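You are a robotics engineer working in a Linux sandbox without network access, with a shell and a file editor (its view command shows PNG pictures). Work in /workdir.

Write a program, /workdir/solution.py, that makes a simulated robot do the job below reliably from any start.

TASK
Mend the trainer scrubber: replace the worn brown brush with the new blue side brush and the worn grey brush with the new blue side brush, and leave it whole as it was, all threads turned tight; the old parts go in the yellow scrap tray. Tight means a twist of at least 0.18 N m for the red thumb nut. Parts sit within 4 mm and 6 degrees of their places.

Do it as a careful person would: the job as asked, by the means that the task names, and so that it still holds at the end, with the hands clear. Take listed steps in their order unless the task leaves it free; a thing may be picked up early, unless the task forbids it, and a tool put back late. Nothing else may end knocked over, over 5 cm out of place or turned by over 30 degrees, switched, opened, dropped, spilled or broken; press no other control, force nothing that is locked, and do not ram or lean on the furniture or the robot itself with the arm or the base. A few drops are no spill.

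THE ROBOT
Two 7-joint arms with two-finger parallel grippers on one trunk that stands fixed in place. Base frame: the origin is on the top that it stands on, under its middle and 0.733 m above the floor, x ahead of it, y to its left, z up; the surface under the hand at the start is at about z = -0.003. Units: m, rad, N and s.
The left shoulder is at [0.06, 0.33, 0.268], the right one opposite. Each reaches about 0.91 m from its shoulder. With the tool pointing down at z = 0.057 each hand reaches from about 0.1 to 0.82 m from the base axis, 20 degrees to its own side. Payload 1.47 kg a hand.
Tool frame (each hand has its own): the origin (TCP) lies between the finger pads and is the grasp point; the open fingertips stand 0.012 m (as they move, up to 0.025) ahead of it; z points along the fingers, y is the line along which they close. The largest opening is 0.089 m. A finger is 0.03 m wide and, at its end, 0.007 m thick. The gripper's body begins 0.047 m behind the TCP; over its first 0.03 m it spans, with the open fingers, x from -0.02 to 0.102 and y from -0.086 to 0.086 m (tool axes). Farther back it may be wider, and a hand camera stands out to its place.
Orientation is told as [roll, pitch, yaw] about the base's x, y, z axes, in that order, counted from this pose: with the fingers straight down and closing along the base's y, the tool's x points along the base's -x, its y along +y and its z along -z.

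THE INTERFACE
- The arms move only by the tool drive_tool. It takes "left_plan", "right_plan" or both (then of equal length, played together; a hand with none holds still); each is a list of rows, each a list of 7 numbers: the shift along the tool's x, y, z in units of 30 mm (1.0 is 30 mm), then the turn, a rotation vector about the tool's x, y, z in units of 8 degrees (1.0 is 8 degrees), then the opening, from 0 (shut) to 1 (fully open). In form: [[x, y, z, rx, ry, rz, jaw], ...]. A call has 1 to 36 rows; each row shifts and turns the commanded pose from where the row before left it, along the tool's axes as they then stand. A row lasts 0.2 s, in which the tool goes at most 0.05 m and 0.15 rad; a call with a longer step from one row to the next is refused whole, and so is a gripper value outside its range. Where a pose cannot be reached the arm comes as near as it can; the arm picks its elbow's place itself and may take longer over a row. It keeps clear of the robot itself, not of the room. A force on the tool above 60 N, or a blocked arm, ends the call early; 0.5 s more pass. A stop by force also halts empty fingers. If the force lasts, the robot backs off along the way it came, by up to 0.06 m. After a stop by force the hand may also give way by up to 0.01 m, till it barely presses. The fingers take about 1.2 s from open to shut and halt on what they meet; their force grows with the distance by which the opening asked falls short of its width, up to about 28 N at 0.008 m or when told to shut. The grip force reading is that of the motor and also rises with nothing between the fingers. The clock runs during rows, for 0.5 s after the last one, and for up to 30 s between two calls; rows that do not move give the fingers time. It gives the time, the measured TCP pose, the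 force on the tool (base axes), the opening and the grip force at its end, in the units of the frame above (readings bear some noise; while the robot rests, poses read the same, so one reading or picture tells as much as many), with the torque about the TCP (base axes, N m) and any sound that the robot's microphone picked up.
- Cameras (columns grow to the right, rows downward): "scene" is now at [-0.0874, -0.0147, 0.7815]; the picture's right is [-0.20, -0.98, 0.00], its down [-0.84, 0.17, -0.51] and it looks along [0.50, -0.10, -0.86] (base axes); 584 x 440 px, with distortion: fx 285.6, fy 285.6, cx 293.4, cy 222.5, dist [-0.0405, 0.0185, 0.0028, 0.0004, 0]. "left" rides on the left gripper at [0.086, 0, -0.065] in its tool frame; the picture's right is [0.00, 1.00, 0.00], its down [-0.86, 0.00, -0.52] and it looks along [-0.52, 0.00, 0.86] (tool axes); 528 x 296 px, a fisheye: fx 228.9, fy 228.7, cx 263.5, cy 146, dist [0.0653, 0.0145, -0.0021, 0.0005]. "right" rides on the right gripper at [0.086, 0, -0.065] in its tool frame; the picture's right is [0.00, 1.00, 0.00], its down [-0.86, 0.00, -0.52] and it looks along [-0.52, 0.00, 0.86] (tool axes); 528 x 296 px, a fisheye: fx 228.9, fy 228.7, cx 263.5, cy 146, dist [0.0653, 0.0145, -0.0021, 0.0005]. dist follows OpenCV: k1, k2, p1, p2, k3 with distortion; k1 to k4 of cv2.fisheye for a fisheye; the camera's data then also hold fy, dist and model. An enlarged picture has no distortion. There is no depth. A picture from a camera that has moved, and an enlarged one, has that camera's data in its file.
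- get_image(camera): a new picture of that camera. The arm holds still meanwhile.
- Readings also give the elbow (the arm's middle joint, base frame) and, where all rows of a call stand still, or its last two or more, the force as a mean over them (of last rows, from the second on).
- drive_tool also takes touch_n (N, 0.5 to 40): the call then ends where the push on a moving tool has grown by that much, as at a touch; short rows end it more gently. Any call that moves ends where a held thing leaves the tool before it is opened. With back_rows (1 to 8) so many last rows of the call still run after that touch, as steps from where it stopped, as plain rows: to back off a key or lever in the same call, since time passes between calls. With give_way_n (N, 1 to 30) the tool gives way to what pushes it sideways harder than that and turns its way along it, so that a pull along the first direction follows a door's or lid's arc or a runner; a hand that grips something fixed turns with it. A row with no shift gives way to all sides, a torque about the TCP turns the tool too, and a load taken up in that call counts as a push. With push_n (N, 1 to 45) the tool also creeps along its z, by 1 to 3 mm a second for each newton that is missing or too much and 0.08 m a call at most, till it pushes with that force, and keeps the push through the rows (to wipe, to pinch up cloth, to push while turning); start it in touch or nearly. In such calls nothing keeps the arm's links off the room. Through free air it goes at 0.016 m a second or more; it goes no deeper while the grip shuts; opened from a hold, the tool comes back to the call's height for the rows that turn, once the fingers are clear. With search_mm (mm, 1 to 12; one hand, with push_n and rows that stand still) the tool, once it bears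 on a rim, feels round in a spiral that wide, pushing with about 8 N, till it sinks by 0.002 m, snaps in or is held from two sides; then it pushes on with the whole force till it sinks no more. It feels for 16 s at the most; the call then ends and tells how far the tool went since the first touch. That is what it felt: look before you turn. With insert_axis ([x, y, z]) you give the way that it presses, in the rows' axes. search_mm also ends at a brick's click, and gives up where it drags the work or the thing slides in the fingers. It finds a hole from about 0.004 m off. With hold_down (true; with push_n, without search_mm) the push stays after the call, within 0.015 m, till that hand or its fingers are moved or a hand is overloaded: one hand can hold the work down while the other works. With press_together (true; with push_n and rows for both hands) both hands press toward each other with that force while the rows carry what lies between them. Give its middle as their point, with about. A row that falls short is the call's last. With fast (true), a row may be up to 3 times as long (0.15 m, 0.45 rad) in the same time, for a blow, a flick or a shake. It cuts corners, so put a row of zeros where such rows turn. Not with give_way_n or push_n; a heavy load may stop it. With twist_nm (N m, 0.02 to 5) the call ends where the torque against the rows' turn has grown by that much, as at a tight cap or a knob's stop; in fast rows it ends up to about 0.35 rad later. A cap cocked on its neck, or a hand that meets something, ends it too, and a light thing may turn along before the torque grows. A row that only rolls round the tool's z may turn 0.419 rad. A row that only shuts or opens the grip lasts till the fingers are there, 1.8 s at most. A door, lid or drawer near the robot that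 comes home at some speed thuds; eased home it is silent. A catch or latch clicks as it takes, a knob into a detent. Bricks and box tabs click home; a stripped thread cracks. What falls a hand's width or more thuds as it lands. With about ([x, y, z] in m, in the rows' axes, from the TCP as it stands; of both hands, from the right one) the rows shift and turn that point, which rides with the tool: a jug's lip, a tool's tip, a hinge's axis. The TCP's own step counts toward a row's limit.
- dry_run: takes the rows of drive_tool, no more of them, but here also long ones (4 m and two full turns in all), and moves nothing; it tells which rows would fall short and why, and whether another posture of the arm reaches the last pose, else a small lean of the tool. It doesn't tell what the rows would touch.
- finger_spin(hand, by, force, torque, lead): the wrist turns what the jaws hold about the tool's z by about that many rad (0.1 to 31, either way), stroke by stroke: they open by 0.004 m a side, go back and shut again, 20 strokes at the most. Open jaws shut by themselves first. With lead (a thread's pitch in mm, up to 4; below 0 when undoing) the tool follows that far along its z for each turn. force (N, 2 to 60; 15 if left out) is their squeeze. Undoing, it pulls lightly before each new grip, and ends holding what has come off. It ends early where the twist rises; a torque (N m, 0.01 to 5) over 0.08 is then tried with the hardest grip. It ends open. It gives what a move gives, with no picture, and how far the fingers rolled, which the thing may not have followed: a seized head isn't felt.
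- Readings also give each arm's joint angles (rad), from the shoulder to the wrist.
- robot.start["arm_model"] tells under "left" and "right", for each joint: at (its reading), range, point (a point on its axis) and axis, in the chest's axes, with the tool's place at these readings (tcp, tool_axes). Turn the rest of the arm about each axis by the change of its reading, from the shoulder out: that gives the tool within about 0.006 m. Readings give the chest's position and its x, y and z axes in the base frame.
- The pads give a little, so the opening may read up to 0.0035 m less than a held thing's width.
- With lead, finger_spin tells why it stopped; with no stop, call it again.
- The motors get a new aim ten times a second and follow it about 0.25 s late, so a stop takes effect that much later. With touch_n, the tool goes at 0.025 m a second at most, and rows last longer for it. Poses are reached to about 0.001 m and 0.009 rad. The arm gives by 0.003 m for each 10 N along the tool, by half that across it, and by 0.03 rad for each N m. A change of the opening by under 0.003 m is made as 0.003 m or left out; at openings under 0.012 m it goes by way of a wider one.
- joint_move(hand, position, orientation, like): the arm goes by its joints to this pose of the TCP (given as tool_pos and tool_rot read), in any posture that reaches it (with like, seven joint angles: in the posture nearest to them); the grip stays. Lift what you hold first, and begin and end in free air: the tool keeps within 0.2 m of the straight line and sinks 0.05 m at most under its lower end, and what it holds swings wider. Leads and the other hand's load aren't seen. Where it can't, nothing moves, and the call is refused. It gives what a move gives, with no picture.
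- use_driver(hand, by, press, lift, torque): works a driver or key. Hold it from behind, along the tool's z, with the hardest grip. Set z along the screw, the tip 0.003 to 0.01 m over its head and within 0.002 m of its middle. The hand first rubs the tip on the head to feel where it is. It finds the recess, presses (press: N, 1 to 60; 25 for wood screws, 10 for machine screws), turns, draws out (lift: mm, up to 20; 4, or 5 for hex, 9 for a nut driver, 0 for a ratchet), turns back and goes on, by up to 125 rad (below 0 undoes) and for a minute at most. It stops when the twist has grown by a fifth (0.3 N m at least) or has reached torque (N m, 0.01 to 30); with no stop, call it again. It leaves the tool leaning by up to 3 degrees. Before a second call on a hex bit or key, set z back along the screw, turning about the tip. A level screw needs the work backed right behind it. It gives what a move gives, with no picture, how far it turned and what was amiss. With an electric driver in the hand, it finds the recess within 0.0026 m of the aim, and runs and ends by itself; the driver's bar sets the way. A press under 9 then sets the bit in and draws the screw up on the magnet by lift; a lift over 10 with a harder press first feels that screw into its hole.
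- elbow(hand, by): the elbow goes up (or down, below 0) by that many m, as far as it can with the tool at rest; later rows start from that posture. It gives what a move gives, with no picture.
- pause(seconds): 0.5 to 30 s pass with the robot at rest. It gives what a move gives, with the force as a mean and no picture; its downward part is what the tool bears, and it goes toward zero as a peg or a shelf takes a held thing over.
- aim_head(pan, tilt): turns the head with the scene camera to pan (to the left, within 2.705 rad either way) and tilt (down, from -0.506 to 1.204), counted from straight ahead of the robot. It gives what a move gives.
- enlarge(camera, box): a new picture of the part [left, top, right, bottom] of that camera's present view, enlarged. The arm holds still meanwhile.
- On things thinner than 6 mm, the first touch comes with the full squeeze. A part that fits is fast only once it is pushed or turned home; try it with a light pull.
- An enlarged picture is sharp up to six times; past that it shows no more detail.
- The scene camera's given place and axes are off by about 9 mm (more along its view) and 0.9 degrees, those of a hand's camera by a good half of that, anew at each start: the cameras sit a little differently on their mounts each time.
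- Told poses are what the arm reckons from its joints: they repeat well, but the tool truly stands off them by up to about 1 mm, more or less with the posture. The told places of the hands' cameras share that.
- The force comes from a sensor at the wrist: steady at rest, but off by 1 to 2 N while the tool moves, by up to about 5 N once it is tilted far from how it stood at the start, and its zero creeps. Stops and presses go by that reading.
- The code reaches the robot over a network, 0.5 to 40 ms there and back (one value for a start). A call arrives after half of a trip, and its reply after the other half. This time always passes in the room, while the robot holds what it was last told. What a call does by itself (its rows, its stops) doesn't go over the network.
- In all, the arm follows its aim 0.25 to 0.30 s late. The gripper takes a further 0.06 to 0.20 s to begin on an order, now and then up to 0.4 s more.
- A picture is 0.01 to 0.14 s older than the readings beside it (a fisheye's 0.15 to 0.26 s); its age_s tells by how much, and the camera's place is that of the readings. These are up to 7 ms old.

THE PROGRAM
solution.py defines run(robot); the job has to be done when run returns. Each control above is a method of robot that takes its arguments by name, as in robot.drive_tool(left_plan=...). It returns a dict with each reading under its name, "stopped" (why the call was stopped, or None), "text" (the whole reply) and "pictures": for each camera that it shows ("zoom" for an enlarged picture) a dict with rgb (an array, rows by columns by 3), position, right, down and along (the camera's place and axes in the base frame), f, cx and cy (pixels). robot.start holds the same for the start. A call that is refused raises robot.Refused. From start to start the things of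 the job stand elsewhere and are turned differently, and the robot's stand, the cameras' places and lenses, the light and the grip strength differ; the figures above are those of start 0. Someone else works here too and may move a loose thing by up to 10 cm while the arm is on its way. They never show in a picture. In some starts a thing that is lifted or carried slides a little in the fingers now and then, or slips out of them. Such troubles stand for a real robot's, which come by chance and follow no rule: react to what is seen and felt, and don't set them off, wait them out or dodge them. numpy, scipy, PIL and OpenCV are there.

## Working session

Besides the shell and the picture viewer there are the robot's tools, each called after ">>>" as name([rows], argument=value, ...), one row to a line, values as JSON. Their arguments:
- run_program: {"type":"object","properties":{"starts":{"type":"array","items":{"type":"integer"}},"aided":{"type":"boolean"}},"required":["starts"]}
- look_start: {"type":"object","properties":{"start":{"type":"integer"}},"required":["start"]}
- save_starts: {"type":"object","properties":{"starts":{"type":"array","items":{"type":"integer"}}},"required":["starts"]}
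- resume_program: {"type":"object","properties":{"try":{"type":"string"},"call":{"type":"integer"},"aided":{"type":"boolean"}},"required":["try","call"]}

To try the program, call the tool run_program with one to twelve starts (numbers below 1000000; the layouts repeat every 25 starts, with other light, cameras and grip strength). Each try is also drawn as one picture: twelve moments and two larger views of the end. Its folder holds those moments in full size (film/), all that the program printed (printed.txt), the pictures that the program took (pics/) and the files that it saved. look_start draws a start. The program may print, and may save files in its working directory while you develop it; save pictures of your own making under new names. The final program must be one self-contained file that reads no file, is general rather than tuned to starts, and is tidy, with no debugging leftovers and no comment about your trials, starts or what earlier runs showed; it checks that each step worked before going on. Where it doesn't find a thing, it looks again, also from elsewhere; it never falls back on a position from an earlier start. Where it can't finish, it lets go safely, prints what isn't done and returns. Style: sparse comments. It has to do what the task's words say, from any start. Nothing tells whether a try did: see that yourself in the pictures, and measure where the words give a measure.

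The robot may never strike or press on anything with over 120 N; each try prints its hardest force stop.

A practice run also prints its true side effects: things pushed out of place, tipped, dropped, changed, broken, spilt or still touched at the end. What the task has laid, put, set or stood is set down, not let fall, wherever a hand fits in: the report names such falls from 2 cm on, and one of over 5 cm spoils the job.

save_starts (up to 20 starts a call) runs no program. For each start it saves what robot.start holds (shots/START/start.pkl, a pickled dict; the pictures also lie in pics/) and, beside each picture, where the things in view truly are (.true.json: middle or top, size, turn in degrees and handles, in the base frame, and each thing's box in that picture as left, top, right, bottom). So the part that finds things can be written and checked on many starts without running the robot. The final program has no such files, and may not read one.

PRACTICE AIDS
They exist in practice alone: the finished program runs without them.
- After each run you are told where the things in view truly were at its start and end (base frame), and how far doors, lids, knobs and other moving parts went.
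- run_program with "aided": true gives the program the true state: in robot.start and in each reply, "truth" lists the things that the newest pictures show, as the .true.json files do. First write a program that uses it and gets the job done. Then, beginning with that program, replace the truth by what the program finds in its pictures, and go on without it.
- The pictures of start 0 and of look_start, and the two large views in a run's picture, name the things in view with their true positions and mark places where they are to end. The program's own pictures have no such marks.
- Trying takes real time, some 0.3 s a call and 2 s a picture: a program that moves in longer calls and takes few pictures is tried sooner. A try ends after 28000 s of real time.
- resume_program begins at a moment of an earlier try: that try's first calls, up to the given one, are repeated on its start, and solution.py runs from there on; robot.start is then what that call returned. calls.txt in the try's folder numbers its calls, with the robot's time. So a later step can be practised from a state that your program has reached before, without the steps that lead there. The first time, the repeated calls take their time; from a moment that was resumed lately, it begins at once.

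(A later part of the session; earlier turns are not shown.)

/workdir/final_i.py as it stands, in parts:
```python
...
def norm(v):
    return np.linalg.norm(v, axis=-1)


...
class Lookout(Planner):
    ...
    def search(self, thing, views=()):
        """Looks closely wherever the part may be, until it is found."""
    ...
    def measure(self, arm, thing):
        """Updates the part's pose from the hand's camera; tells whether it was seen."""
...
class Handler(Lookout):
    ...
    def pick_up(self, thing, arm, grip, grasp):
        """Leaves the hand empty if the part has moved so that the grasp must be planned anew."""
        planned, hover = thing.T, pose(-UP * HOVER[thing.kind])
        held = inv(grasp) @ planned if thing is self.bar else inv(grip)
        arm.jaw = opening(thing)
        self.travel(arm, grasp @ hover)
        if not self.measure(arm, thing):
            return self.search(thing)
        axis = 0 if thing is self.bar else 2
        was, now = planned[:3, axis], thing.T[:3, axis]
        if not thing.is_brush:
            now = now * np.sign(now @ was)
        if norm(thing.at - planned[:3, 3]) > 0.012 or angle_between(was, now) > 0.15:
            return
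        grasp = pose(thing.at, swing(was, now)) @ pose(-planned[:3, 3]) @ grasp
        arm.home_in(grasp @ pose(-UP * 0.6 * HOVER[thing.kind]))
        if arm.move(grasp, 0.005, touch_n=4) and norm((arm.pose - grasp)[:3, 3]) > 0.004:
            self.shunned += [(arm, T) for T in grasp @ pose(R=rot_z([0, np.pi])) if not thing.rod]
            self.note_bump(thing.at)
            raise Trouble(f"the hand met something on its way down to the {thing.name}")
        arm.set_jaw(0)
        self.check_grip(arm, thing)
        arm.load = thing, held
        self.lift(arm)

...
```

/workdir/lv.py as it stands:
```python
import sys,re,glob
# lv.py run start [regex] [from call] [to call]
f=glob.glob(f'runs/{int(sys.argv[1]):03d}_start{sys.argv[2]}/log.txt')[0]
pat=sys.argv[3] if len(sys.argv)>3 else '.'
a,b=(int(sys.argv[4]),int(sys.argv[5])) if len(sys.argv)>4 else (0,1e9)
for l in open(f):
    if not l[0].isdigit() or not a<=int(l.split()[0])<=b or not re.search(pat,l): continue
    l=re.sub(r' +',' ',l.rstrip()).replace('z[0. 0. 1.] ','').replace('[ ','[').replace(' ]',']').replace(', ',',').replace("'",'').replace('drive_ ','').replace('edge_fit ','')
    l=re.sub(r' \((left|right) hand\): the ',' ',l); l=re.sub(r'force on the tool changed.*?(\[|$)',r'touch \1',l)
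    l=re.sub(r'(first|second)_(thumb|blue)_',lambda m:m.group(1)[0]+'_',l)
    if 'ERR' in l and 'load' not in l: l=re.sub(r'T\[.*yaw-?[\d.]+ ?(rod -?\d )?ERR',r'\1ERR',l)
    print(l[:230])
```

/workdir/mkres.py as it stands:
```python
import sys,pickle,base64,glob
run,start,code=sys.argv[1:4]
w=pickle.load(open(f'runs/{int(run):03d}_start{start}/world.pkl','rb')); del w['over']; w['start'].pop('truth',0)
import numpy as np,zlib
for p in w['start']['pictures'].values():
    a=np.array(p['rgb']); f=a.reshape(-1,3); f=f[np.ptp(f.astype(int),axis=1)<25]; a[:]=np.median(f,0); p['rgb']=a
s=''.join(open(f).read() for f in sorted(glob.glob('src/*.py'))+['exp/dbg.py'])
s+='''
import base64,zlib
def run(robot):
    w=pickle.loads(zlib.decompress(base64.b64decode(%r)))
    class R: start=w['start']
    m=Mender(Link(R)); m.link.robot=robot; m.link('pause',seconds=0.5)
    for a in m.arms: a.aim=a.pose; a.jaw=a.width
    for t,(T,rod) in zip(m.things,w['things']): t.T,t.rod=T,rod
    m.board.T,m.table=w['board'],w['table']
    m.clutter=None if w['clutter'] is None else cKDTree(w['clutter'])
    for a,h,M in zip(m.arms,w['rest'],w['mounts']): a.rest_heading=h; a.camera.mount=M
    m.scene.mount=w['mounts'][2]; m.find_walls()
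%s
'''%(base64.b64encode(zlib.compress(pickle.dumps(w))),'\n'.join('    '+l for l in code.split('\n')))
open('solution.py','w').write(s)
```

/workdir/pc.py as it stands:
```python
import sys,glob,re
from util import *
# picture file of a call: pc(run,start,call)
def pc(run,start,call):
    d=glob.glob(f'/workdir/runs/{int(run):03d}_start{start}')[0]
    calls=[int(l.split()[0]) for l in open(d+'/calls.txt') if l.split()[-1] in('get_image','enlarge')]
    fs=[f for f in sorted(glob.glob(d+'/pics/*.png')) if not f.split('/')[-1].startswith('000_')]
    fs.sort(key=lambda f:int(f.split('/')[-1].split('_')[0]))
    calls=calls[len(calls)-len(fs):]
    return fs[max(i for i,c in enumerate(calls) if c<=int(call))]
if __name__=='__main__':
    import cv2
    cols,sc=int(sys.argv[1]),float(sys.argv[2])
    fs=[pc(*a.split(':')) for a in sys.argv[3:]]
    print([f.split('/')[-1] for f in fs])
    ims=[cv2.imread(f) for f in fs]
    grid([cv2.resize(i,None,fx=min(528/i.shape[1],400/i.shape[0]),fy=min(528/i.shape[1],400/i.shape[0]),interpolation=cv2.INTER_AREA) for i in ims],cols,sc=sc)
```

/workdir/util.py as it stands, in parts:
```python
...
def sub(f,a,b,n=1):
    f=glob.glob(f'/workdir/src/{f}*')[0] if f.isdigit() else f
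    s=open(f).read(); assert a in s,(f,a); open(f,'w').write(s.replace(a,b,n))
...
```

```bash
cd /workdir; export PYTHONPATH=.:$PYTHONPATH OMP_NUM_THREADS=1; python pc.py 4 0.5 65:366:403 65:366:407 65:366:411 65:366:413 65:366:414 65:366:415 65:366:421 65:366:426; grep -n "def measure(" -A42 src/60_lookout.py; grep -n "def search(" -A50 src/60_lookout.py
```

```text
['449_zoom.png', '453_zoom.png', '458_zoom.png', '460_zoom.png', '461_left.png', '462_zoom.png', '468_zoom.png', '473_zoom.png']
334:    def measure(self, arm, thing):
335-        """Updates the part's pose from the hand's camera; tells whether it was seen."""
336-        if thing is self.tray:
337-            return self.measure_tray(arm)
338-        if thing is self.bar:
339-            return self.measure_bar(arm)
340-        for guess in self.candidates(arm, thing):
341-            T = self.close_fit(arm, thing, guess) if guess[2, 2] > 0.9 else None
342-            if T is None and not self.rod_through(thing, guess):
343-                T = self.stance_fit(arm, thing, guess)
344-            if T is not None and not self.is_another(thing, T[:3, 3]) and self.is_borne(thing, T):
345-                thing.T, thing.rod = T, self.rod_through(thing, T)
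346-                return True
347-        return False
348-
349-    def is_borne(self, thing, T):
350-        """Tells a real part from a printed one, which seems to float or to be sunk in the table."""
351-        foot = T[:3, 3] - UP * (thing.height / 2 if T[2, 2] > 0.9 else thing.radius)
352-        if self.rod_through(thing, T) or -0.012 < foot[2] - self.table < BOARD[2] + 0.016:
353-            return True
354-        return any(t.distance(foot) < 0.016 for t in self.things if t is not thing and t.T is not None)
355-
356-    def rod_through(self, thing, T):
357-        for rod in self.rods:
358-            off = inv(self.seat(thing, rod)) @ T
359-            in_line = abs(off[0, 0] if thing is self.bar else off[2, 2]) > 0.99 and norm(off[:2, 3]) < 0.004
360-            if in_line and T[2, 3] - thing.height / 2 < self.base.at[2] + STUD_Z - 0.002:
361-                return rod
362-        return 0
363-
364-    def candidates(self, arm, thing):
365-        """Rough poses for the part, the likeliest first."""
366-        T = thing.T
367-        if thing.upright:
368-            yield T
369-        view = self.masked(arm.camera.wide(), thing)
370-        level = T[2, 3] - thing.height / 2 if self.rod_through(thing, T) else self.level(thing.at)
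371-        found = [T for _, T in sightings(view, thing.kind, level, thing.at)]
372-        if thing.kind == "nut":
373-            found += touching_nuts(view, level)
374-        found = [T for T in found if not self.is_another(thing, T[:3, 3]) and norm((T[:3, 3] - thing.at)[:2]) < 0.3]
375-        yield from sorted(found, key=lambda T: norm((T[:3, 3] - thing.at)[:2]))[:4]
376-
307:    def search(self, thing, views=()):
308-        """Looks closely wherever the part may be, until it is found."""
309-        def guesses():
310-            if thing.lost_at is not None:
311-                yield shifted(last, (thing.lost_at - last[:3, 3]) * [1, 1, 0])
312-            if last is not None:
313-                yield last
314-            if thing.kind in COLOUR:
315-                yield from itertools.islice(self.suspects(thing, views), 3)
316-                yield from itertools.islice(self.suspects(thing, self.head_sweep()), 3)
317-            for x, y in (-0.25, 0), (0.25, 0), (0, -0.18), (0, 0.12), (-0.3, -0.2), (0.3, -0.2):
318-                yield self.base.T @ pose([x, y, 0.02])
319-
320-        last = thing.T
321-        for guess in guesses():
322-            thing.T = last
323-            with contextlib.suppress(Trouble):
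324-                spot = np.r_[guess[:2, 3], self.table + 0.04]
325-                near_scrubber = self.base.distance(spot) < 0.1
326-                arm = self.look_at(spot, 0.22 if near_scrubber or thing.kind in ("bar", "tray") else 0.17)
327-                thing.T = guess
328-                if self.measure(arm, thing):
329-                    thing.lost_at = None
330-                    return
331-        thing.T = last
332-        raise Trouble(f"the {thing.name} was not found")
333-
334-    def measure(self, arm, thing):
335-        """Updates the part's pose from the hand's camera; tells whether it was seen."""
336-        if thing is self.tray:
337-            return self.measure_tray(arm)
338-        if thing is self.bar:
339-            return self.measure_bar(arm)
340-        for guess in self.candidates(arm, thing):
341-            T = self.close_fit(arm, thing, guess) if guess[2, 2] > 0.9 else None
342-            if T is None and not self.rod_through(thing, guess):
343-                T = self.stance_fit(arm, thing, guess)
344-            if T is not None and not self.is_another(thing, T[:3, 3]) and self.is_borne(thing, T):
345-                thing.T, thing.rod = T, self.rod_through(thing, T)
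346-                return True
347-        return False
348-
349-    def is_borne(self, thing, T):
350-        """Tells a real part from a printed one, which seems to float or to be sunk in the table."""
351-        foot = T[:3, 3] - UP * (thing.height / 2 if T[2, 2] > 0.9 else thing.radius)
352-        if self.rod_through(thing, T) or -0.012 < foot[2] - self.table < BOARD[2] + 0.016:
353-            return True
354-        return any(t.distance(foot) < 0.016 for t in self.things if t is not thing and t.T is not None)
355-
356-    def rod_through(self, thing, T):
357-        for rod in self.rods:
```

View /workdir/pics/m.png

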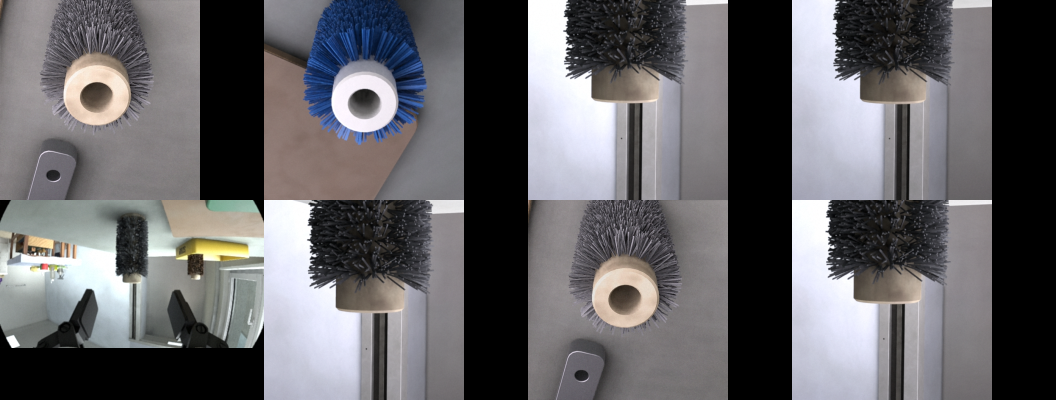

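```bash
cd /workdir; export PYTHONPATH=.:$PYTHONPATH OMP_NUM_THREADS=1; grep -n "def measure_load(" -A48 src/*.py | cut -d- -f3-; grep -n "def close_fit(" -A50 src/60_lookout.py | cut -d- -f2-; grep -n "^class Thing" -A22 src/50_world.py | cut -d- -f2-; python lv.py 66 366 . 334 361 | cut -c1-170
```

```text
src/60_lookout.py:440:    def measure_load(self, arm):
        """Looks how the part sits in the fingers now."""
        thing, held = arm.load
        self.check_grip(arm, thing)
        shape, T, is_bar, view = EDGES[thing.kind], arm.pose @ held, thing is self.bar, arm.camera.expect()
        if T[2, 2] < 0.9 or not view.shows(view.project(apply(T, UP * thing.height / 2))):
            return False
        view = arm.camera.wide() if is_bar else arm.camera.zoom(apply(T, UP * (thing.height / 2 - 0.006)), 0.038)
        pitches = rot(np.outer([0, -0.04, 0.04, -0.08, 0.08] if is_bar else [0], arm.pose[:3, 1]))
        poses = [pose(T[:3, 3] - UP * slid, R @ T[:3, :3])
                 for slid in np.arange(-0.0015, min(thing.height, 0.028), 0.0015) for R in pitches]
        freedom = np.array([0.001, 0.001, 0.001, 0.004, 0.03 if thing.kind != "nut" else 0.015, 0.005 * is_bar])
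        stayed = edge_fit(view, shape, T, freedom, 0.0007)
        guess = edge_search(view, shape, poses, [0.01, 0.001], 0.0007)
        slid = edge_fit(view, shape, guess, freedom * [9, 1, 9, 1, 1, 1])
        T, score = slid if slid[1] > stayed[1] + 0.05 else stayed
        if score > 0.3:
            arm.load = thing, inv(arm.pose) @ T
        return score > 0.3

    def check_grip(self, arm, thing):
        if not -0.0045 < arm.width - 2 * thing.radius < 0.003:
            raise Trouble(f"the {thing.name} is not in the fingers as it should be")


377:    def close_fit(self, arm, thing, T):
        view = arm.camera.zoom(apply(T, UP * thing.height / 2), 0.115 if thing is self.bar else 0.04)
        T, score = standing_fit(view, EDGES[thing.kind], T)
        return T if score > 0.46 else None

    def stance_fit(self, arm, thing, T):
        """Tells from a close picture whether the part stands or lies, and which way."""
        view = self.masked(arm.camera.zoom(T[:3, 3], thing.height / 2 + 0.035), thing)
        misfit, T = next(iter(sightings(view, thing.kind, self.level(T[:3, 3]), T[:3, 3])), (1, None))
        if T is not None and T[2, 2] > 0.9:
            return self.close_fit(arm, thing, T)
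        if misfit > (0.004 if thing.is_brush else 0.0013):
            return None
        if not thing.is_brush:
            return T
        ends, scores = T @ pose(R=rot([[0, 0, 0], [np.pi, 0, 0]])) @ pose(UP * 0.002), []
        for end in ends:
            along = end @ pose(np.outer(np.linspace(-0.006, 0.006, 13), UP))
            hub = edge_search(view, lying_edges, along, [0, 0.004], 0.0008)
            scores.append(edge_fit(view, lying_edges, hub, [0.002, 0.002, 0.002, 0.02, 0.02, 0])[1])
        return ends[np.argmax(scores)]

    def measure_bar(self, arm):
        T = self.close_fit(arm, self.bar, self.bar.T) if self.bar.upright and self.bar.lost_at is None else None
        if T is None:
            heights = self.table + np.array([0.016, 0.028, 0.045, 0.07, 0.095, 0.12, 0.145])
            fits = []
            for guess in bar_sightings(self.masked(arm.camera.wide()), self.bar.at, heights):
                view = arm.camera.zoom(guess[:3, 3], 0.12)
                fits += [fallen_bar_fit(view, guess), sideways_bar_fit(view, guess, self.level(guess[:3, 3]))]
            T = max([(None, 0.5)] + [fit for fit in fits if self.bar_can_rest(fit[0])], key=lambda fit: fit[1])[0]
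        if T is not None:
            self.bar.T, self.bar.rod = facing(T, self.bar.T), self.rod_through(self.bar, T)
        return T is not None

    def bar_can_rest(self, T):
        axis = apply(T, self.bar.balls()[:, :3])
        room = min(self.distance(axis, [self.bar, *self.rods.values()]).min(), self.headroom(axis).min())
        return -0.012 < room < 0.025 if T[2, 2] > 0.6 else room > 0.004

    def measure_tray(self, arm):
        view, level = self.masked(arm.camera.wide(), self.tray), self.table + TRAY[2] / 2
        hulls = [h for h in blobs(view, "yellow", 60) if norm(view.on_level(middle(h), level) - self.tray.at) < 0.22]
        if not hulls:
            return False
        hull, R = np.vstack(hulls), self.tray.T[:3, :3]
        guesses = [pose([*self.tray.at[:2], level], R),
                   *pose(view.on_level(middle(hull), level), rot_z([0, -0.6, 0.6]) @ R)]
        fits = [outline_fit(view, hull, BODY["tray"], guess, [0.03, 0.03, 0, 0.3]) for guess in guesses]
        T, misfit = fits[np.argmin([misfit for _, misfit in fits] - np.array([0.001, 0, 0, 0]))]
        seen = misfit < 0.012
6:class Thing:
    """T is the pose of its middle, or of the underside for base and board; rod is -1, 1, or 0 if loose."""

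    def __init__(self, kind, name, T=None, rod=0):
        self.kind, self.name, self.T, self.rod = kind, name, T, rod
        self.radius = {"nut": NUT_R, "new": BRUSH_R, "worn": WORN_R, "bar": BAR[1] / 2}.get(kind, 0.006)
        self.height = {"nut": NUT_H, "bar": BAR[2], "rod": STUD_Z, "tray": TRAY[2]}.get(kind, BRUSH_H)
        self.is_brush = kind in ("new", "worn")
        self.lost_at, self.cramped, self.to_turn = None, False, 0.0

    @property
    def at(self):
        return self.T[:3, 3]

    @property
    def top(self):
        return apply(self.T, UP * self.height / 2)

    @property
    def upright(self):
        return self.T[2, 2] > 0.9

    def distance(self, points):
334 504s < stud_edges = (T[0.5586 0.0147 0.0869] yaw1.2,0.5282)
334 504s < inspect = View ERR base [-0.7 -0.7 0.9] yaw 0.1 tilt 0/0.0
334 504s > pick_up worn_grey_brush left T[0. 0. 0.032] z[-0.643 0. -0.766] yaw180.0 T[0.5583 0.0147 0.1129] z[0.643 0.013 -0.766] yaw1.1
334 504s > travel left T[0.5069 0.0137 0.1742] z[0.643 0.013 -0.766] yaw1.1
335 510s > measure left worn_grey_brush
337 511s < hub_edges = (T[0.5586 0.015 0.0821] z[-0.003 -0.001 1.] yaw1.1,0.7414)
337 511s < measure = True rod 1 ERR worn [-0.4 -1. 2.1] yaw 0.1 tilt 0/0.2
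341 516s . l {touch_n: 4} [0.5597,0.0155,0.1141] F [0.3,-0.2,0.0] T [0.01,0.05,0.01] w 0.078 j [-0.234,1.777]
342 518s > lift left
343 524s . l {touch_n: 10} [0.5586,0.0152,0.2588] F [0.4,-0.1,-1.1] T [0.01,0.04,-0.01] w 0.05 j [-0.119,1.278]
343 524s > measure_load left
345 526s < hub_edges = (T[0.5587 0.0153 0.2256] z[-0.004 -0.003 1.] yaw-179.1,0.675)
345 526s < hub_edges = (T[0.5585 0.0153 0.2254] z[0.001 -0.003 1.] yaw-179.1,0.68)
345 526s < measure_load = True T[-0.0208 0. 0.025] z[0.641 -0. -0.767] yaw180.0ERR worn [-0.3 -0.7 0.6] yaw 179.9 tilt 0/0.3
345 526s < fetch = left
345 526s > put_in_tray left
345 526s > carry left (arr(14,4,4),arr(14,)) 0.06
345 526s > travel left T[0.8576 0.0781 0.1475] z[0.619 -0.168 -0.767] yaw-15.2
347 533s . l {touch_n: 8} [0.8581,0.0778,0.1455] F [0.4,-0.3,-0.8] T [0.03,0.06,0.0] w 0.05 j [0.077,0.157]
348 534s < carry = T[0.8577 0.078 0.0549] yaw164.8
350 535s < measure_tray left = True
350 535s > set_down left T[0.8577 0.078 0.0549] yaw164.8
350 535s > measure_load left
351 535s < hub_edges = (T[0.858 0.078 0.1151] z[-0.003 -0.001 1.] yaw164.8,0.6607)
351 535s < hub_edges = (T[0.8584 0.0781 0.1136] z[-0.012 0.002 1.] yaw164.8,0.6837)
351 535s < measure_load = True T[-0.0209 0. 0.025] z[0.639 -0. -0.769] yaw180.0ERR worn [0. -1. 1.1] yaw 179.8 tilt 0/0.2
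353 540s . l {touch_n: 3.5} [0.8576,0.078,0.0958] F [0.4,-0.3,-0.9] T [0.02,0.05,0.0] w 0.05 j [0.061,0.169]
354 542s . l {touch_n: 3.5} [0.8574,0.0774,0.088] F [0.2,-0.2,0.2] T [0.04,0.04,0.0] w 0.05 j [0.059,0.171] row 7 touch 
354 542s > measure_load left
356 543s < hub_edges = (T[0.8574 0.0775 0.0552] z[-0.004 0.001 1.] yaw164.8,0.6818)
356 543s < hub_edges = (T[0.8568 0.0781 0.0524] z[-0.003 0.001 1.] yaw164.8,0.6664)
356 543s < measure_load = True T[-0.0211 -0.0001 0.0251] z[0.639 -0. -0.769] yaw180.0ERR worn [-0.6 -1.5 1.2] yaw 179.8 tilt 0/0.2
356 543s > let_go left T[0.8577 0.078 0.0549] yaw164.8
359 547s > measure left worn_grey_brush
361 548s < hub_edges = (T[0.8566 0.0772 0.0553] z[-0. -0.001 1.] yaw164.8,0.6367)
361 548s < measure = True rod 0 ERR worn [-1.4 -1.8 1.3] yaw 178.8 tilt 0/0.1
361 548s > persist put_on s_brush 1
361 548s > put_on s_brush 1
361 548s > fetch s_brush <lambda>
361 548s > inspect left
361 548s > travel left T[0.4868 -0.0067 0.2464] z[0. 0. -1.] yaw91.2
```

```bash
cd /workdir; export PYTHONPATH=.:$PYTHONPATH OMP_NUM_THREADS=1; python - <<'E'
from util import *
sub('50','self.lost_at, self.cramped, self.to_turn = None, False, 0.0','self.lost_at, self.cramped, self.vouched, self.to_turn = None, False, False, 0.0')
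sub('70','''        if not self.measure(arm, thing):
            return self.search(thing)
        axis = 0''','''        vouched, thing.vouched = thing.vouched, False
        if not self.measure(arm, thing) and not vouched:
            # From a low angle a part may not be made out; once found in its place, it is taken on trust.
            self.search(thing)
            thing.vouched = norm(thing.at - planned[:3, 3]) < 0.004
            return
        axis = 0''')
E
sed -n 1,200p src/80_job.py | grep -n "def mend" -A62; grep -n "def take_off\|def discard\|def scrap\|def put_on" -A12 src/80_job.py | head -60
```

```text
161:    def mend(self):
162-        steps = [(f"undo the {nut.name}", self.unscrew, nut) for nut in self.nuts]
163-        steps.append(("take off the tie bar", self.take_off_bar))
164-        for rod, worn, new in zip(self.rods, self.worn, self.new):
165-            steps += [(f"put the {worn.name} in the tray", self.scrap, worn),
166-                      (f"fit the {new.name}", self.put_on, new, rod)]
167-        steps.append(("put the tie bar back", self.put_on, self.bar, 1))
168-        steps += [(f"screw the {nut.name} on tight", self.screw_on, nut, rod) for rod, nut in zip(self.rods, self.nuts)]
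169-        try:
170-            self.survey()
171-            while steps:
172-                self.persist(*steps[0][1:])
173-                steps.pop(0)
174-            print("The scrubber is mended.")
175-        except Exception as trouble:
176-            print(f"Stopped: {trouble}. Not done: {'; '.join(step[0] for step in steps)}.")
177-            with contextlib.suppress(Exception):
178-                self.recover()
179-        for arm in sorted(self.arms, key=self.is_parked):
180-            with contextlib.suppress(Trouble):
181-                if arm.load:
182-                    self.unload_here(arm)
183-                self.park(arm)
184-
185-
186-def run(robot):
187-    Mender(Link(robot)).mend()
63:    def take_off_bar(self):
64-        if self.bar.rod:
65-            self.set_aside(self.fetch(self.bar, self.free_spots))
66-
67:    def scrap(self, brush):
68-        if not self.in_tray(brush):
69-            self.put_in_tray(self.fetch(brush, self.tray_spots))
70-        if not self.in_tray(brush):
71-            raise Trouble(f"the {brush.name} is not in the tray")
72-
73:    def put_on(self, thing, rod):
74-        def seated():
75-            return thing.rod and abs(thing.at[2] - self.seat(thing, rod)[2, 3]) < 0.004
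76-
77-        if thing.rod:
78-            self.search(thing)
79-        if not seated():
80-            arm = self.fetch(thing, lambda _: (self.seat(thing, rod)[None], 0), for_rod=True)
81-            self.let_go(arm, self.slide_on(arm, rod, self.seat(thing, rod)))
82-        if not seated():
83-            raise Trouble(f"the {thing.name} does not sit in its place")
84-
85-    def screw_on(self, nut, rod):
```

```bash
cd /workdir; export PYTHONPATH=.:$PYTHONPATH OMP_NUM_THREADS=1; python mkres.py 66 366 "def put(t,p,rod=0): t.T=pose(p,t.T[:3,:3]); t.rod=rod
put(m.bar,[0.471,-0.147,0.008]); put(m.nuts[0],[0.168,0.009,0.009]); put(m.nuts[1],[0.224,0.171,0.009]); put(m.worn[0],[0.8575,-0.025,0.055]); put(m.worn[1],[0.652,-0.142,0.051]); put(m.new[0],[0.415,0.012,0.081],-1)
m.overviews=[m.scene.wide()]
_g=grips
globals()['grips']=lambda t,s=False:[g for g in _g(t,s) if t is not m.worn[1] or g[1][0,2]>0.8]
m.persist(m.scrap,m.worn[1])
for a in m.arms: m.park(a)"; sed -n 108,160p src/80_job.py
```

```text
        withstood = 0
        for _ in range(8):
            reply = self.link("finger_spin", hand=arm.name, by=8, lead=PITCH * 1000, force=20, torque=TIGHT)
            arm.aim, arm.jaw = arm.pose, arm.width
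            if "torque asked for" in (reply["stopped"] or ""):
                withstood += 1 + (not withstood and self.bears_twist(arm, nut))
            if withstood == 2:
                break
        arm.shift(UP * HOVER["nut"], 0.015)
        if withstood < 2 or self.sight_nut(arm.camera, nut.at)[1][2] > self.seat(nut, nut.rod)[2, 3] + 0.0025:
            raise Trouble(f"the {nut.name} is not tight on the bar")

    def bears_twist(self, arm, nut):
        """Tries the nut with slow, short turns."""
        self.link.settle()
        slack, twists = arm.read("ft_torque")[2], [0]
        self.regrip(arm, nut, arm.wrist)
        while len(twists) < 9 and min(twists[-2:]) < TIGHT:
            arm.roll(0.016, turn=0.008)
            twists.append(arm.read("ft_torque")[2] - slack)
        arm.set_jaw(opening(nut))
        return min(twists[-2:]) >= TIGHT

    def survey(self):
        for step in self.look_round, self.measure_scrubber, self.find_loose_things:
            for tries_left in 2, 1, 0:
                try:
                    step()
                    break
                except Exception:
                    if not tries_left:
                        raise
                    self.recover()
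                    self.shunned.clear()
                    if step == self.measure_scrubber:
                        self.find_scrubber(self.head_sweep())

    def persist(self, step, *arguments):
        """Does the step; after a mishap, frees the hands, finds things again and has another go."""
        self.shunned.clear()
        for tries_left in range(5, -1, -1):
            try:
                if tries_left < 5:
                    self.recover()
                    self.inspect(min(self.arms, key=lambda arm: norm(arm.pose[:3, 3] - self.base.at)))
                    for thing in self.things:
                        if thing.lost_at is not None:
                            self.search(thing)
                return step(*arguments)
            except Exception:
                if not tries_left:
                    raise
```

>>> resume_program(try="065_start366", call=407, aided=true)

```text
start 366: the program ran to its end; ended at 734 s after 59 calls; force stops 0; side effects: none; picture: runs/067_start366/film.png
truly, at the start (base frame, m): trainer scrubber base middle [0.487, 0.014, 0.086], turned 1.0 degrees; silver tie bar middle [0.487, 0.014, 0.14], turned 1.0 degrees; blue side brush middle [0.278, -0.128, 0.05], turned -127.0 degrees; blue side brush middle [0.319, 0.034, 0.062], turned -173.0 degrees; red thumb nut middle [0.415, 0.013, 0.159], turned -49.0 degrees; red thumb nut middle [0.559, 0.016, 0.157], turned 153.0 degrees; worn brown brush middle [0.415, 0.013, 0.08], turned 1.0 degrees; worn grey brush middle [0.559, 0.016, 0.08], turned 1.0 degrees; scrap tray top [0.877, 0.03, 0.004], turned -20.0 degrees; scrubber leaflet middle [0.534, 0.305, 0.133], turned 0.0 degrees; scrubber work board middle [0.477, 0.024, 0.006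], turned 1.0 degrees
truly, at the end (base frame, m): trainer scrubber base middle [0.487, 0.014, 0.086], turned 1.0 degrees; silver tie bar middle [0.471, -0.147, 0.007], turned 1.0 degrees; blue side brush middle [0.278, -0.128, 0.05], turned -127.0 degrees; blue side brush middle [0.415, 0.013, 0.08], turned -168.0 degrees; red thumb nut middle [0.168, 0.009, 0.008], turned 142.0 degrees; red thumb nut middle [0.224, 0.171, 0.008], turned 122.0 degrees; worn brown brush middle [0.858, -0.024, 0.054], turned -100.0 degrees; worn grey brush middle [0.864, 0.049, 0.054], turned 5.0 degrees; scrap tray top [0.877, 0.03, 0.004], turned -20.0 degrees; scrubber leaflet middle [0.521, 0.334, 0.133], turned -13.0 degrees
```

```bash
cd /workdir; export PYTHONPATH=.:$PYTHONPATH OMP_NUM_THREADS=1; python lv.py 67 366 . | grep -v hub_edges | cut -c1-200 | head -70
```

```text
1 658s > find_walls
1 658s < find_walls = None [(array([-0.017 ,0.9999,0.]),np.float64(0.45893163556873645))]
2 658s > persist scrap worn_grey_brush
2 658s > scrap worn_grey_brush
2 658s > fetch worn_grey_brush tray_spots
2 658s > pick_up worn_grey_brush left T[0. 0. 0.032] z[0.866 0. -0.5] yaw180.0 T[0.652 -0.142 0.083] z[-0.21 -0.84 -0.5] yaw76.0
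2 658s > travel left T[0.6688 -0.0748 0.123] z[-0.21 -0.84 -0.5] yaw76.0
3 663s ELB [0.3309,0.273,0.378] [0.1151,-0.3298,0.561]
4 665s ELB [0.3363,0.2719,0.3621] [0.1151,-0.3298,0.561]
4 665s . l {touch_n: 8} [0.6679,-0.0753,0.124] F [0.4,0.2,0.0] T [0.01,0.04,-0.08] w 0.0776 j [0.363,1.248] [hardest press of base,trunk or arm so far: 69 N]
4 665s > measure left worn_grey_brush
6 666s > stance_fit left worn_grey_brush T[0.652 -0.142 0.051] yaw1.0
10 666s > stance_fit left worn_grey_brush T[0.6507 -0.1327 0.0529] yaw20.4
12 666s > stance_fit left worn_grey_brush T[0.7864 -0.2583 0.0272] z[-1. 0.025 0.] yaw-1.4
13 666s < measure = False rod 0 ERR worn [0. 0. 1.] yaw 70.0 tilt 0/0.0
13 666s > search worn_grey_brush
13 666s > look_at [0.652 -0.142 0.0404] 0.17
13 666s > travel right T[0.652 -0.142 0.2104] z[0. 0. -1.] yaw17.6 0.005
13 666s > travel left T[0.51 0.33 0.4678] z[0. 0. -1.] yaw-0.0 0.005
15 677s < look_at = right
15 677s > measure right worn_grey_brush
17 678s < measure = True rod 0 ERR worn [-0.3 -0.5 1.1] yaw 70.0 tilt 0/0.2
17 678s > pick_up worn_grey_brush left T[0. 0. 0.032] z[0.866 0. -0.5] yaw180.0 T[0.6516 -0.1425 0.0831] z[-0.208 -0.84 -0.5] yaw75.7
17 678s > travel left T[0.6683 -0.0753 0.1231] z[-0.208 -0.84 -0.5] yaw75.7
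17 678s > travel right T[0.51 -0.33 0.4678] z[0. 0. -1.] yaw-0.0 0.005
20 687s . l {touch_n: 8} [0.6685,-0.0745,0.1233] F [0.3,0.2,0.2] T [0.03,0.03,-0.07] w 0.0776 j [0.344,1.241] [hardest press of base,trunk or arm so far: 69 N]
20 687s > measure left worn_grey_brush
22 688s > stance_fit left worn_grey_brush T[0.6517 -0.1425 0.0511] z[-0.003 0. 1.] yaw1.0
26 688s > stance_fit left worn_grey_brush T[0.651 -0.1315 0.0531] yaw-85.8
28 688s > stance_fit left worn_grey_brush T[0.7836 -0.2442 0.0306] z[-1. 0.007 0.] yaw-0.4
29 688s < measure = False rod 0 ERR worn [-0.3 -0.5 1.1] yaw 70.0 tilt 0/0.2
33 697s . l {touch_n: 4} [0.6513,-0.142,0.0836] F [0.2,0.3,0.1] T [0.0,0.03,-0.05] w 0.0776 j [0.358,1.269] [hardest press of base,trunk or arm so far: 69 N]
34 699s > lift left
35 700s . l {touch_n: 10} [0.652,-0.1419,0.108] F [0.3,0.3,-0.8] T [-0.01,0.03,-0.06] w 0.0496 j [0.358,1.297] [hardest press of base,trunk or arm so far: 69 N]
35 700s > measure_load left
37 701s < measure_load = False T[0.0277 0. 0.016] z[-0.866 0. -0.5] yaw180.0ERR worn [-1. 0.3 0.9] yaw -35.4 tilt 0/0.3
37 701s < fetch = left
37 701s > put_in_tray left
37 701s > carry left (arr(14,4,4),arr(14,)) 0.06
37 701s > travel left T[0.8617 0.0483 0.1469] z[0.744 -0.443 -0.5] yaw149.3
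39 708s . l {touch_n: 8} [0.8624,0.048,0.1493] F [0.3,0.0,-0.9] T [-0.02,0.03,-0.05] w 0.0496 j [0.232,1.813] [hardest press of base,trunk or arm so far: 69 N]
40 709s < carry = T[0.8617 0.0483 0.0549] z[0. -0. 1.] yaw-30.7
42 710s < measure_tray left = True
42 710s > set_down left T[0.8617 0.0483 0.0549] z[0. -0. 1.] yaw-30.7
42 710s > measure_load left
43 710s < measure_load = False T[0.0277 0. 0.016] z[-0.866 0. -0.5] yaw180.0ERR worn [-1.2 -0.7 1.3] yaw -35.9 tilt 0/0.1
45 715s !! LEANT [the left forearm leant on something,up to 10 N]
45 715s . l {touch_n: 3.5} [0.862,0.0481,0.0942] F [0.2,-0.4,-0.9] T [0.01,0.03,0.01] w 0.0496 j [0.372,1.649] [the left forearm leant on something,up to 10 N,hardest press of base,trunk or arm so far
46 717s . l {touch_n: 3.5} [0.8628,0.0484,0.0876] F [0.4,0.2,0.0] T [0.0,0.04,-0.05] w 0.0496 j [0.38,1.639] row 7 touch [hardest press of base,trunk or arm so far: 69 N]
46 717s > measure_load left
48 718s < measure_load = False T[0.0277 0. 0.016] z[-0.866 0. -0.5] yaw180.0ERR worn [-1.4 -1. 0.6] yaw -35.9 tilt 0/0.1
48 718s > let_go left T[0.8617 0.0483 0.0549] z[0. -0. 1.] yaw-30.7
51 722s !! WALLGAP left 0.006 [-0.267 1.21 1.14]
51 722s > measure left worn_grey_brush
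53 724s > stance_fit left worn_grey_brush T[0.8617 0.0483 0.0549] z[0. -0. 1.] yaw-30.7
55 724s < measure = False rod 0 ERR worn [-2.3 -0.7 0.9] yaw -35.7 tilt 0/0.0
55 724s > search worn_grey_brush
55 724s > look_at [0.8617 0.0483 0.0404] 0.17
55 724s > travel left T[0.7711 0.0801 0.1807] z[0.533 -0.187 -0.825] yaw-19.4 0.005
56 730s < look_at = left
56 730s > measure left worn_grey_brush
58 731s < measure = True rod 0 ERR worn [-1.2 -1.2 1.4] yaw -35.7 tilt 0/0.4
58 731s > travel left T[0.51 0.33 0.4678] z[0. 0. -1.] yaw-0.0 0.005
```

View /workdir/runs/067_start366/film.png

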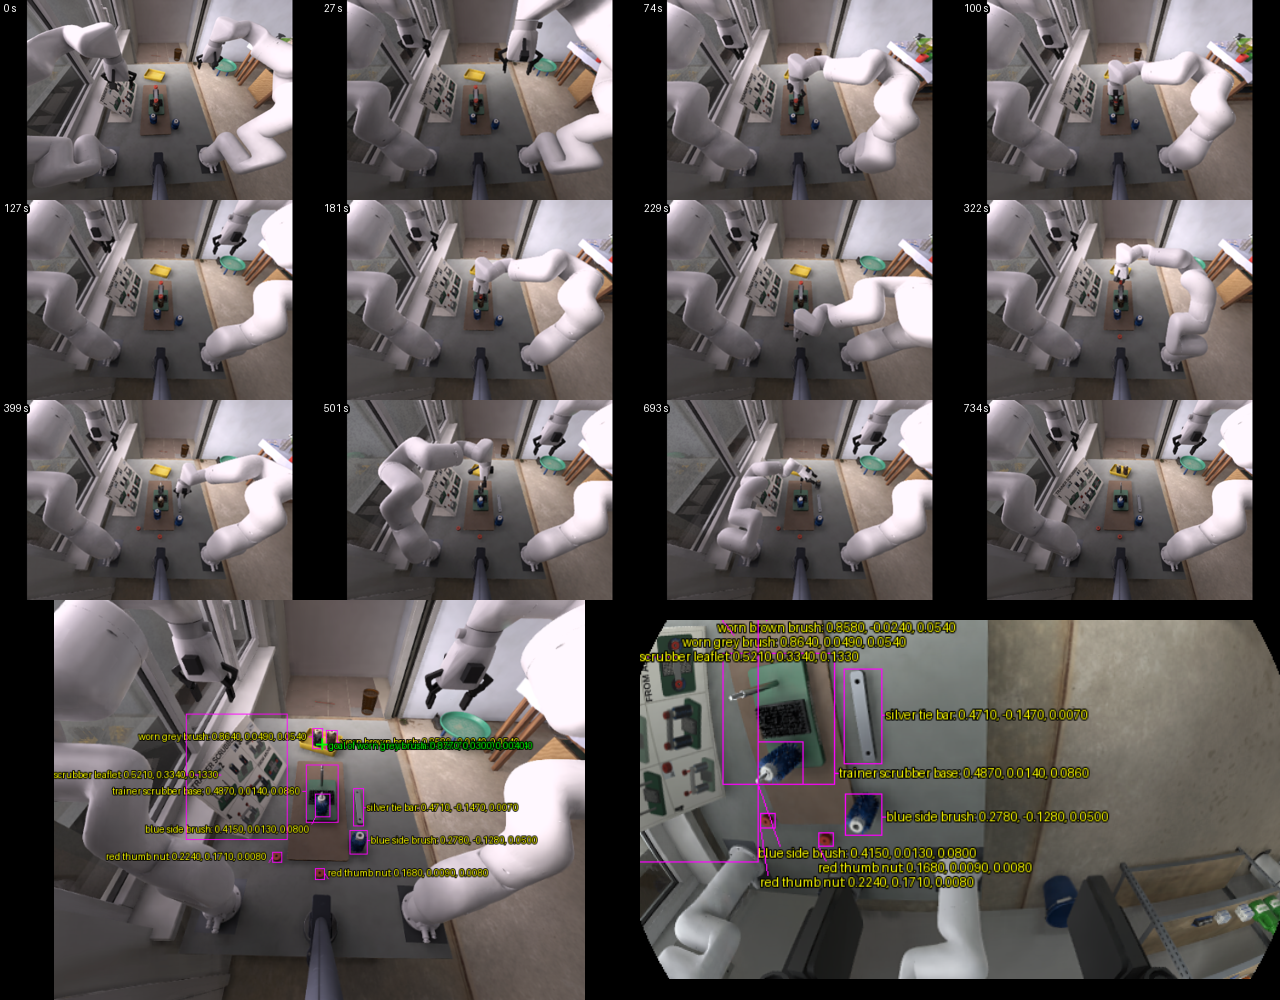

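```bash
cd /workdir; sed -n 1,135p src/20_arm.py; sed -n 88,126p src/50_world.py; grep -n "leant\|swivel\|\"elbow\"" src/*.py
```

```text
# ---------------------------------------------------------------- arms

def tip_ahead(width):
    """How far the fingertips stand ahead of the TCP; the fingers swing on parallel links."""
    return 0.055 * np.sqrt(1 - ((width / 2 - 0.009) / 0.055) ** 2) - 0.030


def hand_balls(width):
    """Balls (x, y, z, radius) that cover the fingers, and balls that cover the rest of the hand."""
    h, t = width / 2, tip_ahead(width)
    fingers, body = [], [(0.086, 0, -0.070, 0.026), (0.06, 0, -0.105, 0.016), (0, 0, -0.072, 0.026),
                         (0, 0, -0.15, 0.046), (0, 0, -0.195, 0.048), (0, 0, -0.247, 0.06)]
    for s in (-1, 1):
        for x in (-0.0105, 0.0105):
            fingers += [(x, s * (h + 0.0035), t - 0.005, 0.005), (x * 0.7, s * (h + 0.007), t - 0.025, 0.008)]
        body += [(0, s * (h + 0.014), t - 0.048, 0.014), (0, s * (h + 0.026), t - 0.062, 0.017),
                 (0, s * (h / 2 + 0.031), t - 0.085, 0.02), (0, s * 0.028, -0.075, 0.026),
                 (0, s * 0.016, -0.11, 0.039)]
    return np.array(fingers), np.array(body)


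class Kinematics:
    def __init__(self, model, chest):
        self.at, self.range = np.array(model["at"]), np.array(model["range"])
        self.point = apply(chest, model["point"])
        self.axis = unit(np.array(model["axis"]) @ chest[:3, :3].T)
        self.cross = [np.cross(np.eye(3), a) for a in self.axis]
        self.tool = chest @ pose(model["tcp"], rot(rotvec(np.array(model["tool_axes"]).T)))
        self.shoulder = self.point[0]

    def forward(self, q):
        """Tool poses, joint points and joint axes for rows of joint angles."""
        d = (q - self.at)[:, :, None, None]
        R, t = np.tile(np.eye(3), (len(q), 1, 1)), np.zeros((len(q), 3))
        points, axes = [], []
        for i, K in enumerate(self.cross):
            points.append(R @ self.point[i] + t)
            axes.append(R @ self.axis[i])
            R = R @ (np.eye(3) + np.sin(d[:, i]) * K + (1 - np.cos(d[:, i])) * (K @ K))
            t = points[-1] - R @ self.point[i]
        return pose(t, R) @ self.tool, np.stack(points, 1), np.stack(axes, 1)

    def inverse(self, T):
        """Elbow-up joint angles, joint points, and by how much the arm could still stretch."""
        wrist = T[:, :3, 3] - 0.247 * T[:, :3, 2] - self.shoulder
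        q = np.tile([0, -0.3, 0, 1.7, 0, 1.5, 0.0], (len(T), 1))
        q[:, 0] = np.arctan2(wrist[:, 1], wrist[:, 0]) * self.axis[0, 2]
        free, live = [0, 1, 3, 4, 5], np.flatnonzero(norm(wrist) < 0.73)
        solved = np.zeros(len(T), bool)
        for _ in range(30):
            if not len(live):
                break
            F, points, axes = self.forward(q[live])
            z, goal = F[:, :3, 2], T[live, :3, 2]
            error = np.c_[T[live, :3, 3] - 0.2 * goal - (F[:, :3, 3] - 0.2 * z), 0.2 * (goal - z)]
            lever = (F[:, :3, 3] - 0.2 * z)[:, None] - points
            J = np.concatenate([np.cross(axes, lever), 0.2 * np.cross(axes, z[:, None])], 2)[:, free]
            dq = np.linalg.solve(J @ J.transpose(0, 2, 1) + 1e-4 * np.eye(5), J @ error[..., None])[..., 0]
            q[np.ix_(live, free)] += dq / np.maximum(1, np.abs(dq).max(1, keepdims=True) / 0.4)
            done = norm(error) < 5e-4
            solved[live[done]] = True
            live = live[~done]
        F, points, axes = self.forward(q)
        x, goal = F[:, :3, 0], T[:, :3, 0]
        q[:, 6] = np.arctan2(np.sum(np.cross(x, goal) * axes[:, 6], 1), np.sum(x * goal, 1))
        solved &= np.all(((q > self.range[:, 0] + 0.04) & (q < self.range[:, 1] - 0.04))[:, :6], 1)
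        longest = norm(self.point[3] - self.shoulder) + norm(self.point[4] - self.point[3])
        return q, points, np.where(solved, longest - norm(points[:, 4] - self.shoulder), -1.0)


def link_balls(points):
    """Balls along the upper arm and the forearm, and on the elbow's housing, which stands out to the left."""
    spec = [(1, 2, 0.5, 0.045), (2, 3, 0.5, 0.08), (3, 4, 0.25, 0.065), (3, 4, 0.5, 0.06),
            (3, 4, 0.75, 0.06), (3, 4, 1.0, 0.07)]
    centres = [points[:, a] * (1 - s) + points[:, b] * s for a, b, s, _ in spec]
    housing = points[:, 3] + 0.07 * unit(np.cross(UP, points[:, 4] - points[:, 0]))
    return np.stack([*centres, housing], 1), np.array([r for *_, r in spec] + [0.07])


def arm_distance(points, T, joints, width):
    """How far the points are from an arm with these joint points and its tool at T."""
    (links,), radii = link_balls(joints)
    hand = np.vstack(hand_balls(width))
    centres = np.vstack([links, apply(T, hand[:, :3]), joints[0, 0]])
    gaps = cdist(points.reshape(-1, 3), centres) - np.r_[radii, hand[:, 3], 0.11]
    return gaps.min(1).reshape(points.shape[:-1])


class Link:
    """The robot's controls, with the newest readings kept."""

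    def __init__(self, robot):
        self.robot, self.state, self.at_rest = robot, dict(robot.start), True

    def __call__(self, control, **arguments):
        try:
            reply = getattr(self.robot, control)(**arguments)
        except self.robot.Refused as refusal:
            raise Trouble(f"{control} was refused: {refusal}")
        if "clock" in reply:
            self.state.update(reply)
        self.at_rest = control in ("pause", "get_image", "enlarge")
        return reply

    def settle(self):
        if not self.at_rest:
            self("pause", seconds=0.6)


class Arm:
    def __init__(self, link, name):
        self.link, self.name = link, name
        state = link.state
        chest = pose(state["chest position"], np.array(state["chest axes"]).T)
        self.kin = Kinematics(state["arm_model"][name], chest)
        self.side = np.sign(self.kin.shoulder[1])
        self.aim, self.jaw = self.pose, min(self.width, SPAN)
        self.load, self.rest_heading, self.rest_rise = None, 0.0, 0.0
        self.camera = Camera(link, name, self)

    def read(self, key):
        return self.link.state[f"{self.name}_{key}"]

    @property
    def pose(self):
        return pose(self.read("tool_pos"), Rotation.from_euler("xyz", self.read("tool_rot")).as_matrix() @ DOWN)

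    @property
    def width(self):
        return self.read("gripper_width")

    @property
    def joints(self):
        return np.array(self.read("joint angles"))

        return d

    def distance_to_arms(self, arm, points, other_parked):
        other = self.other(arm)
        if not other_parked:
            return other.distance(points) - self.margin
        T = self.parking(other)
        return arm_distance(points, T, other.kin.inverse(T[None])[1], 0.03) - self.margin

    def judge(self, arm, poses, width, load=None, ignore=(), on_the_way=False):
        """Joint angles, stretch to spare and clearance for each pose; below zero where out of reach."""
        q, joints, spare = arm.kin.inverse(poses)
        room, ok = np.full(len(poses), -1.0), spare > 0.004
        if ok.any():
            fingers, body = hand_balls(width)
            balls = [fingers - [0, 0, 0, 0.008], body]
            if load:
                carried = load[0].balls()
                balls.append(np.c_[apply(load[1], carried[:, :3]), carried[:, 3]])
            balls = np.vstack(balls)
            hand, (links, radii) = apply(poses[ok], balls[:, :3]), link_balls(joints[ok])
            points = np.concatenate([hand, links], 1)
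            radii = np.r_[balls[:, 3], radii]
            d = np.minimum(self.distance(points, ignore), self.distance_to_arms(arm, points, not on_the_way)) - radii
            height, aslant = self.headroom(points), poses[ok, 2, 2:3] > -0.99
            floor = height - radii if on_the_way else np.where(height > 0.0075 * aslant, 3 * (height - radii), 0)
            own = cylinder_distance(hand, pose(arm.kin.shoulder), 0.09, 0.24) - balls[:, 3]
            room[ok] = np.min([d.min(1), floor.min(1), own.min(1)], 0)
        return q, spare, np.minimum(room, self.wall_room(poses, q, joints))

    def wall_room(self, poses, q, joints):
        room, outward = np.ones(len(poses)), unit((joints[:, 4] - joints[:, 0]) * [1, 1, 0])
        for normal, offset in self.walls:
            # An upper arm that leans back may be swung to either side.
            swung = 0.17 * np.maximum(-q[:, 1], 0) * (1 - (outward @ normal) ** 2)
            room = np.minimum(room, 2 * (offset - joints[:, 3] @ normal - 0.1 - swung))
            room = np.minimum(room, offset - np.maximum(poses[:, :3, 3] @ normal, joints[:, 5] @ normal) - 0.05)
        return room

src/50_world.py:234:        sag = arm.kin.inverse(goal[None])[1][0, 3] - arm.read("elbow")
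src/50_world.py:236:            self.link("elbow", hand=arm.name, by=float(sag[2] + 0.02))
src/70_handler.py:188:            leant = pose(foot + UP * 0.018, rot(0.75 * np.cross(UP, fall))) @ pose(-foot) @ grasp
src/70_handler.py:189:            merit = self.merit(arm, np.array([grasp @ back, grasp, leant, leant @ back]), 0.03, ignore=[thing]).min()
src/70_handler.py:192:            options.append((merit * np.clip(room / 0.012, 0.1, 1), arm, grasp, leant))
src/70_handler.py:193:        worth, arm, grasp, leant = max(options, key=lambda option: option[0])
src/70_handler.py:201:                if not arm.move(leant, 0.004, touch_n=8):
```

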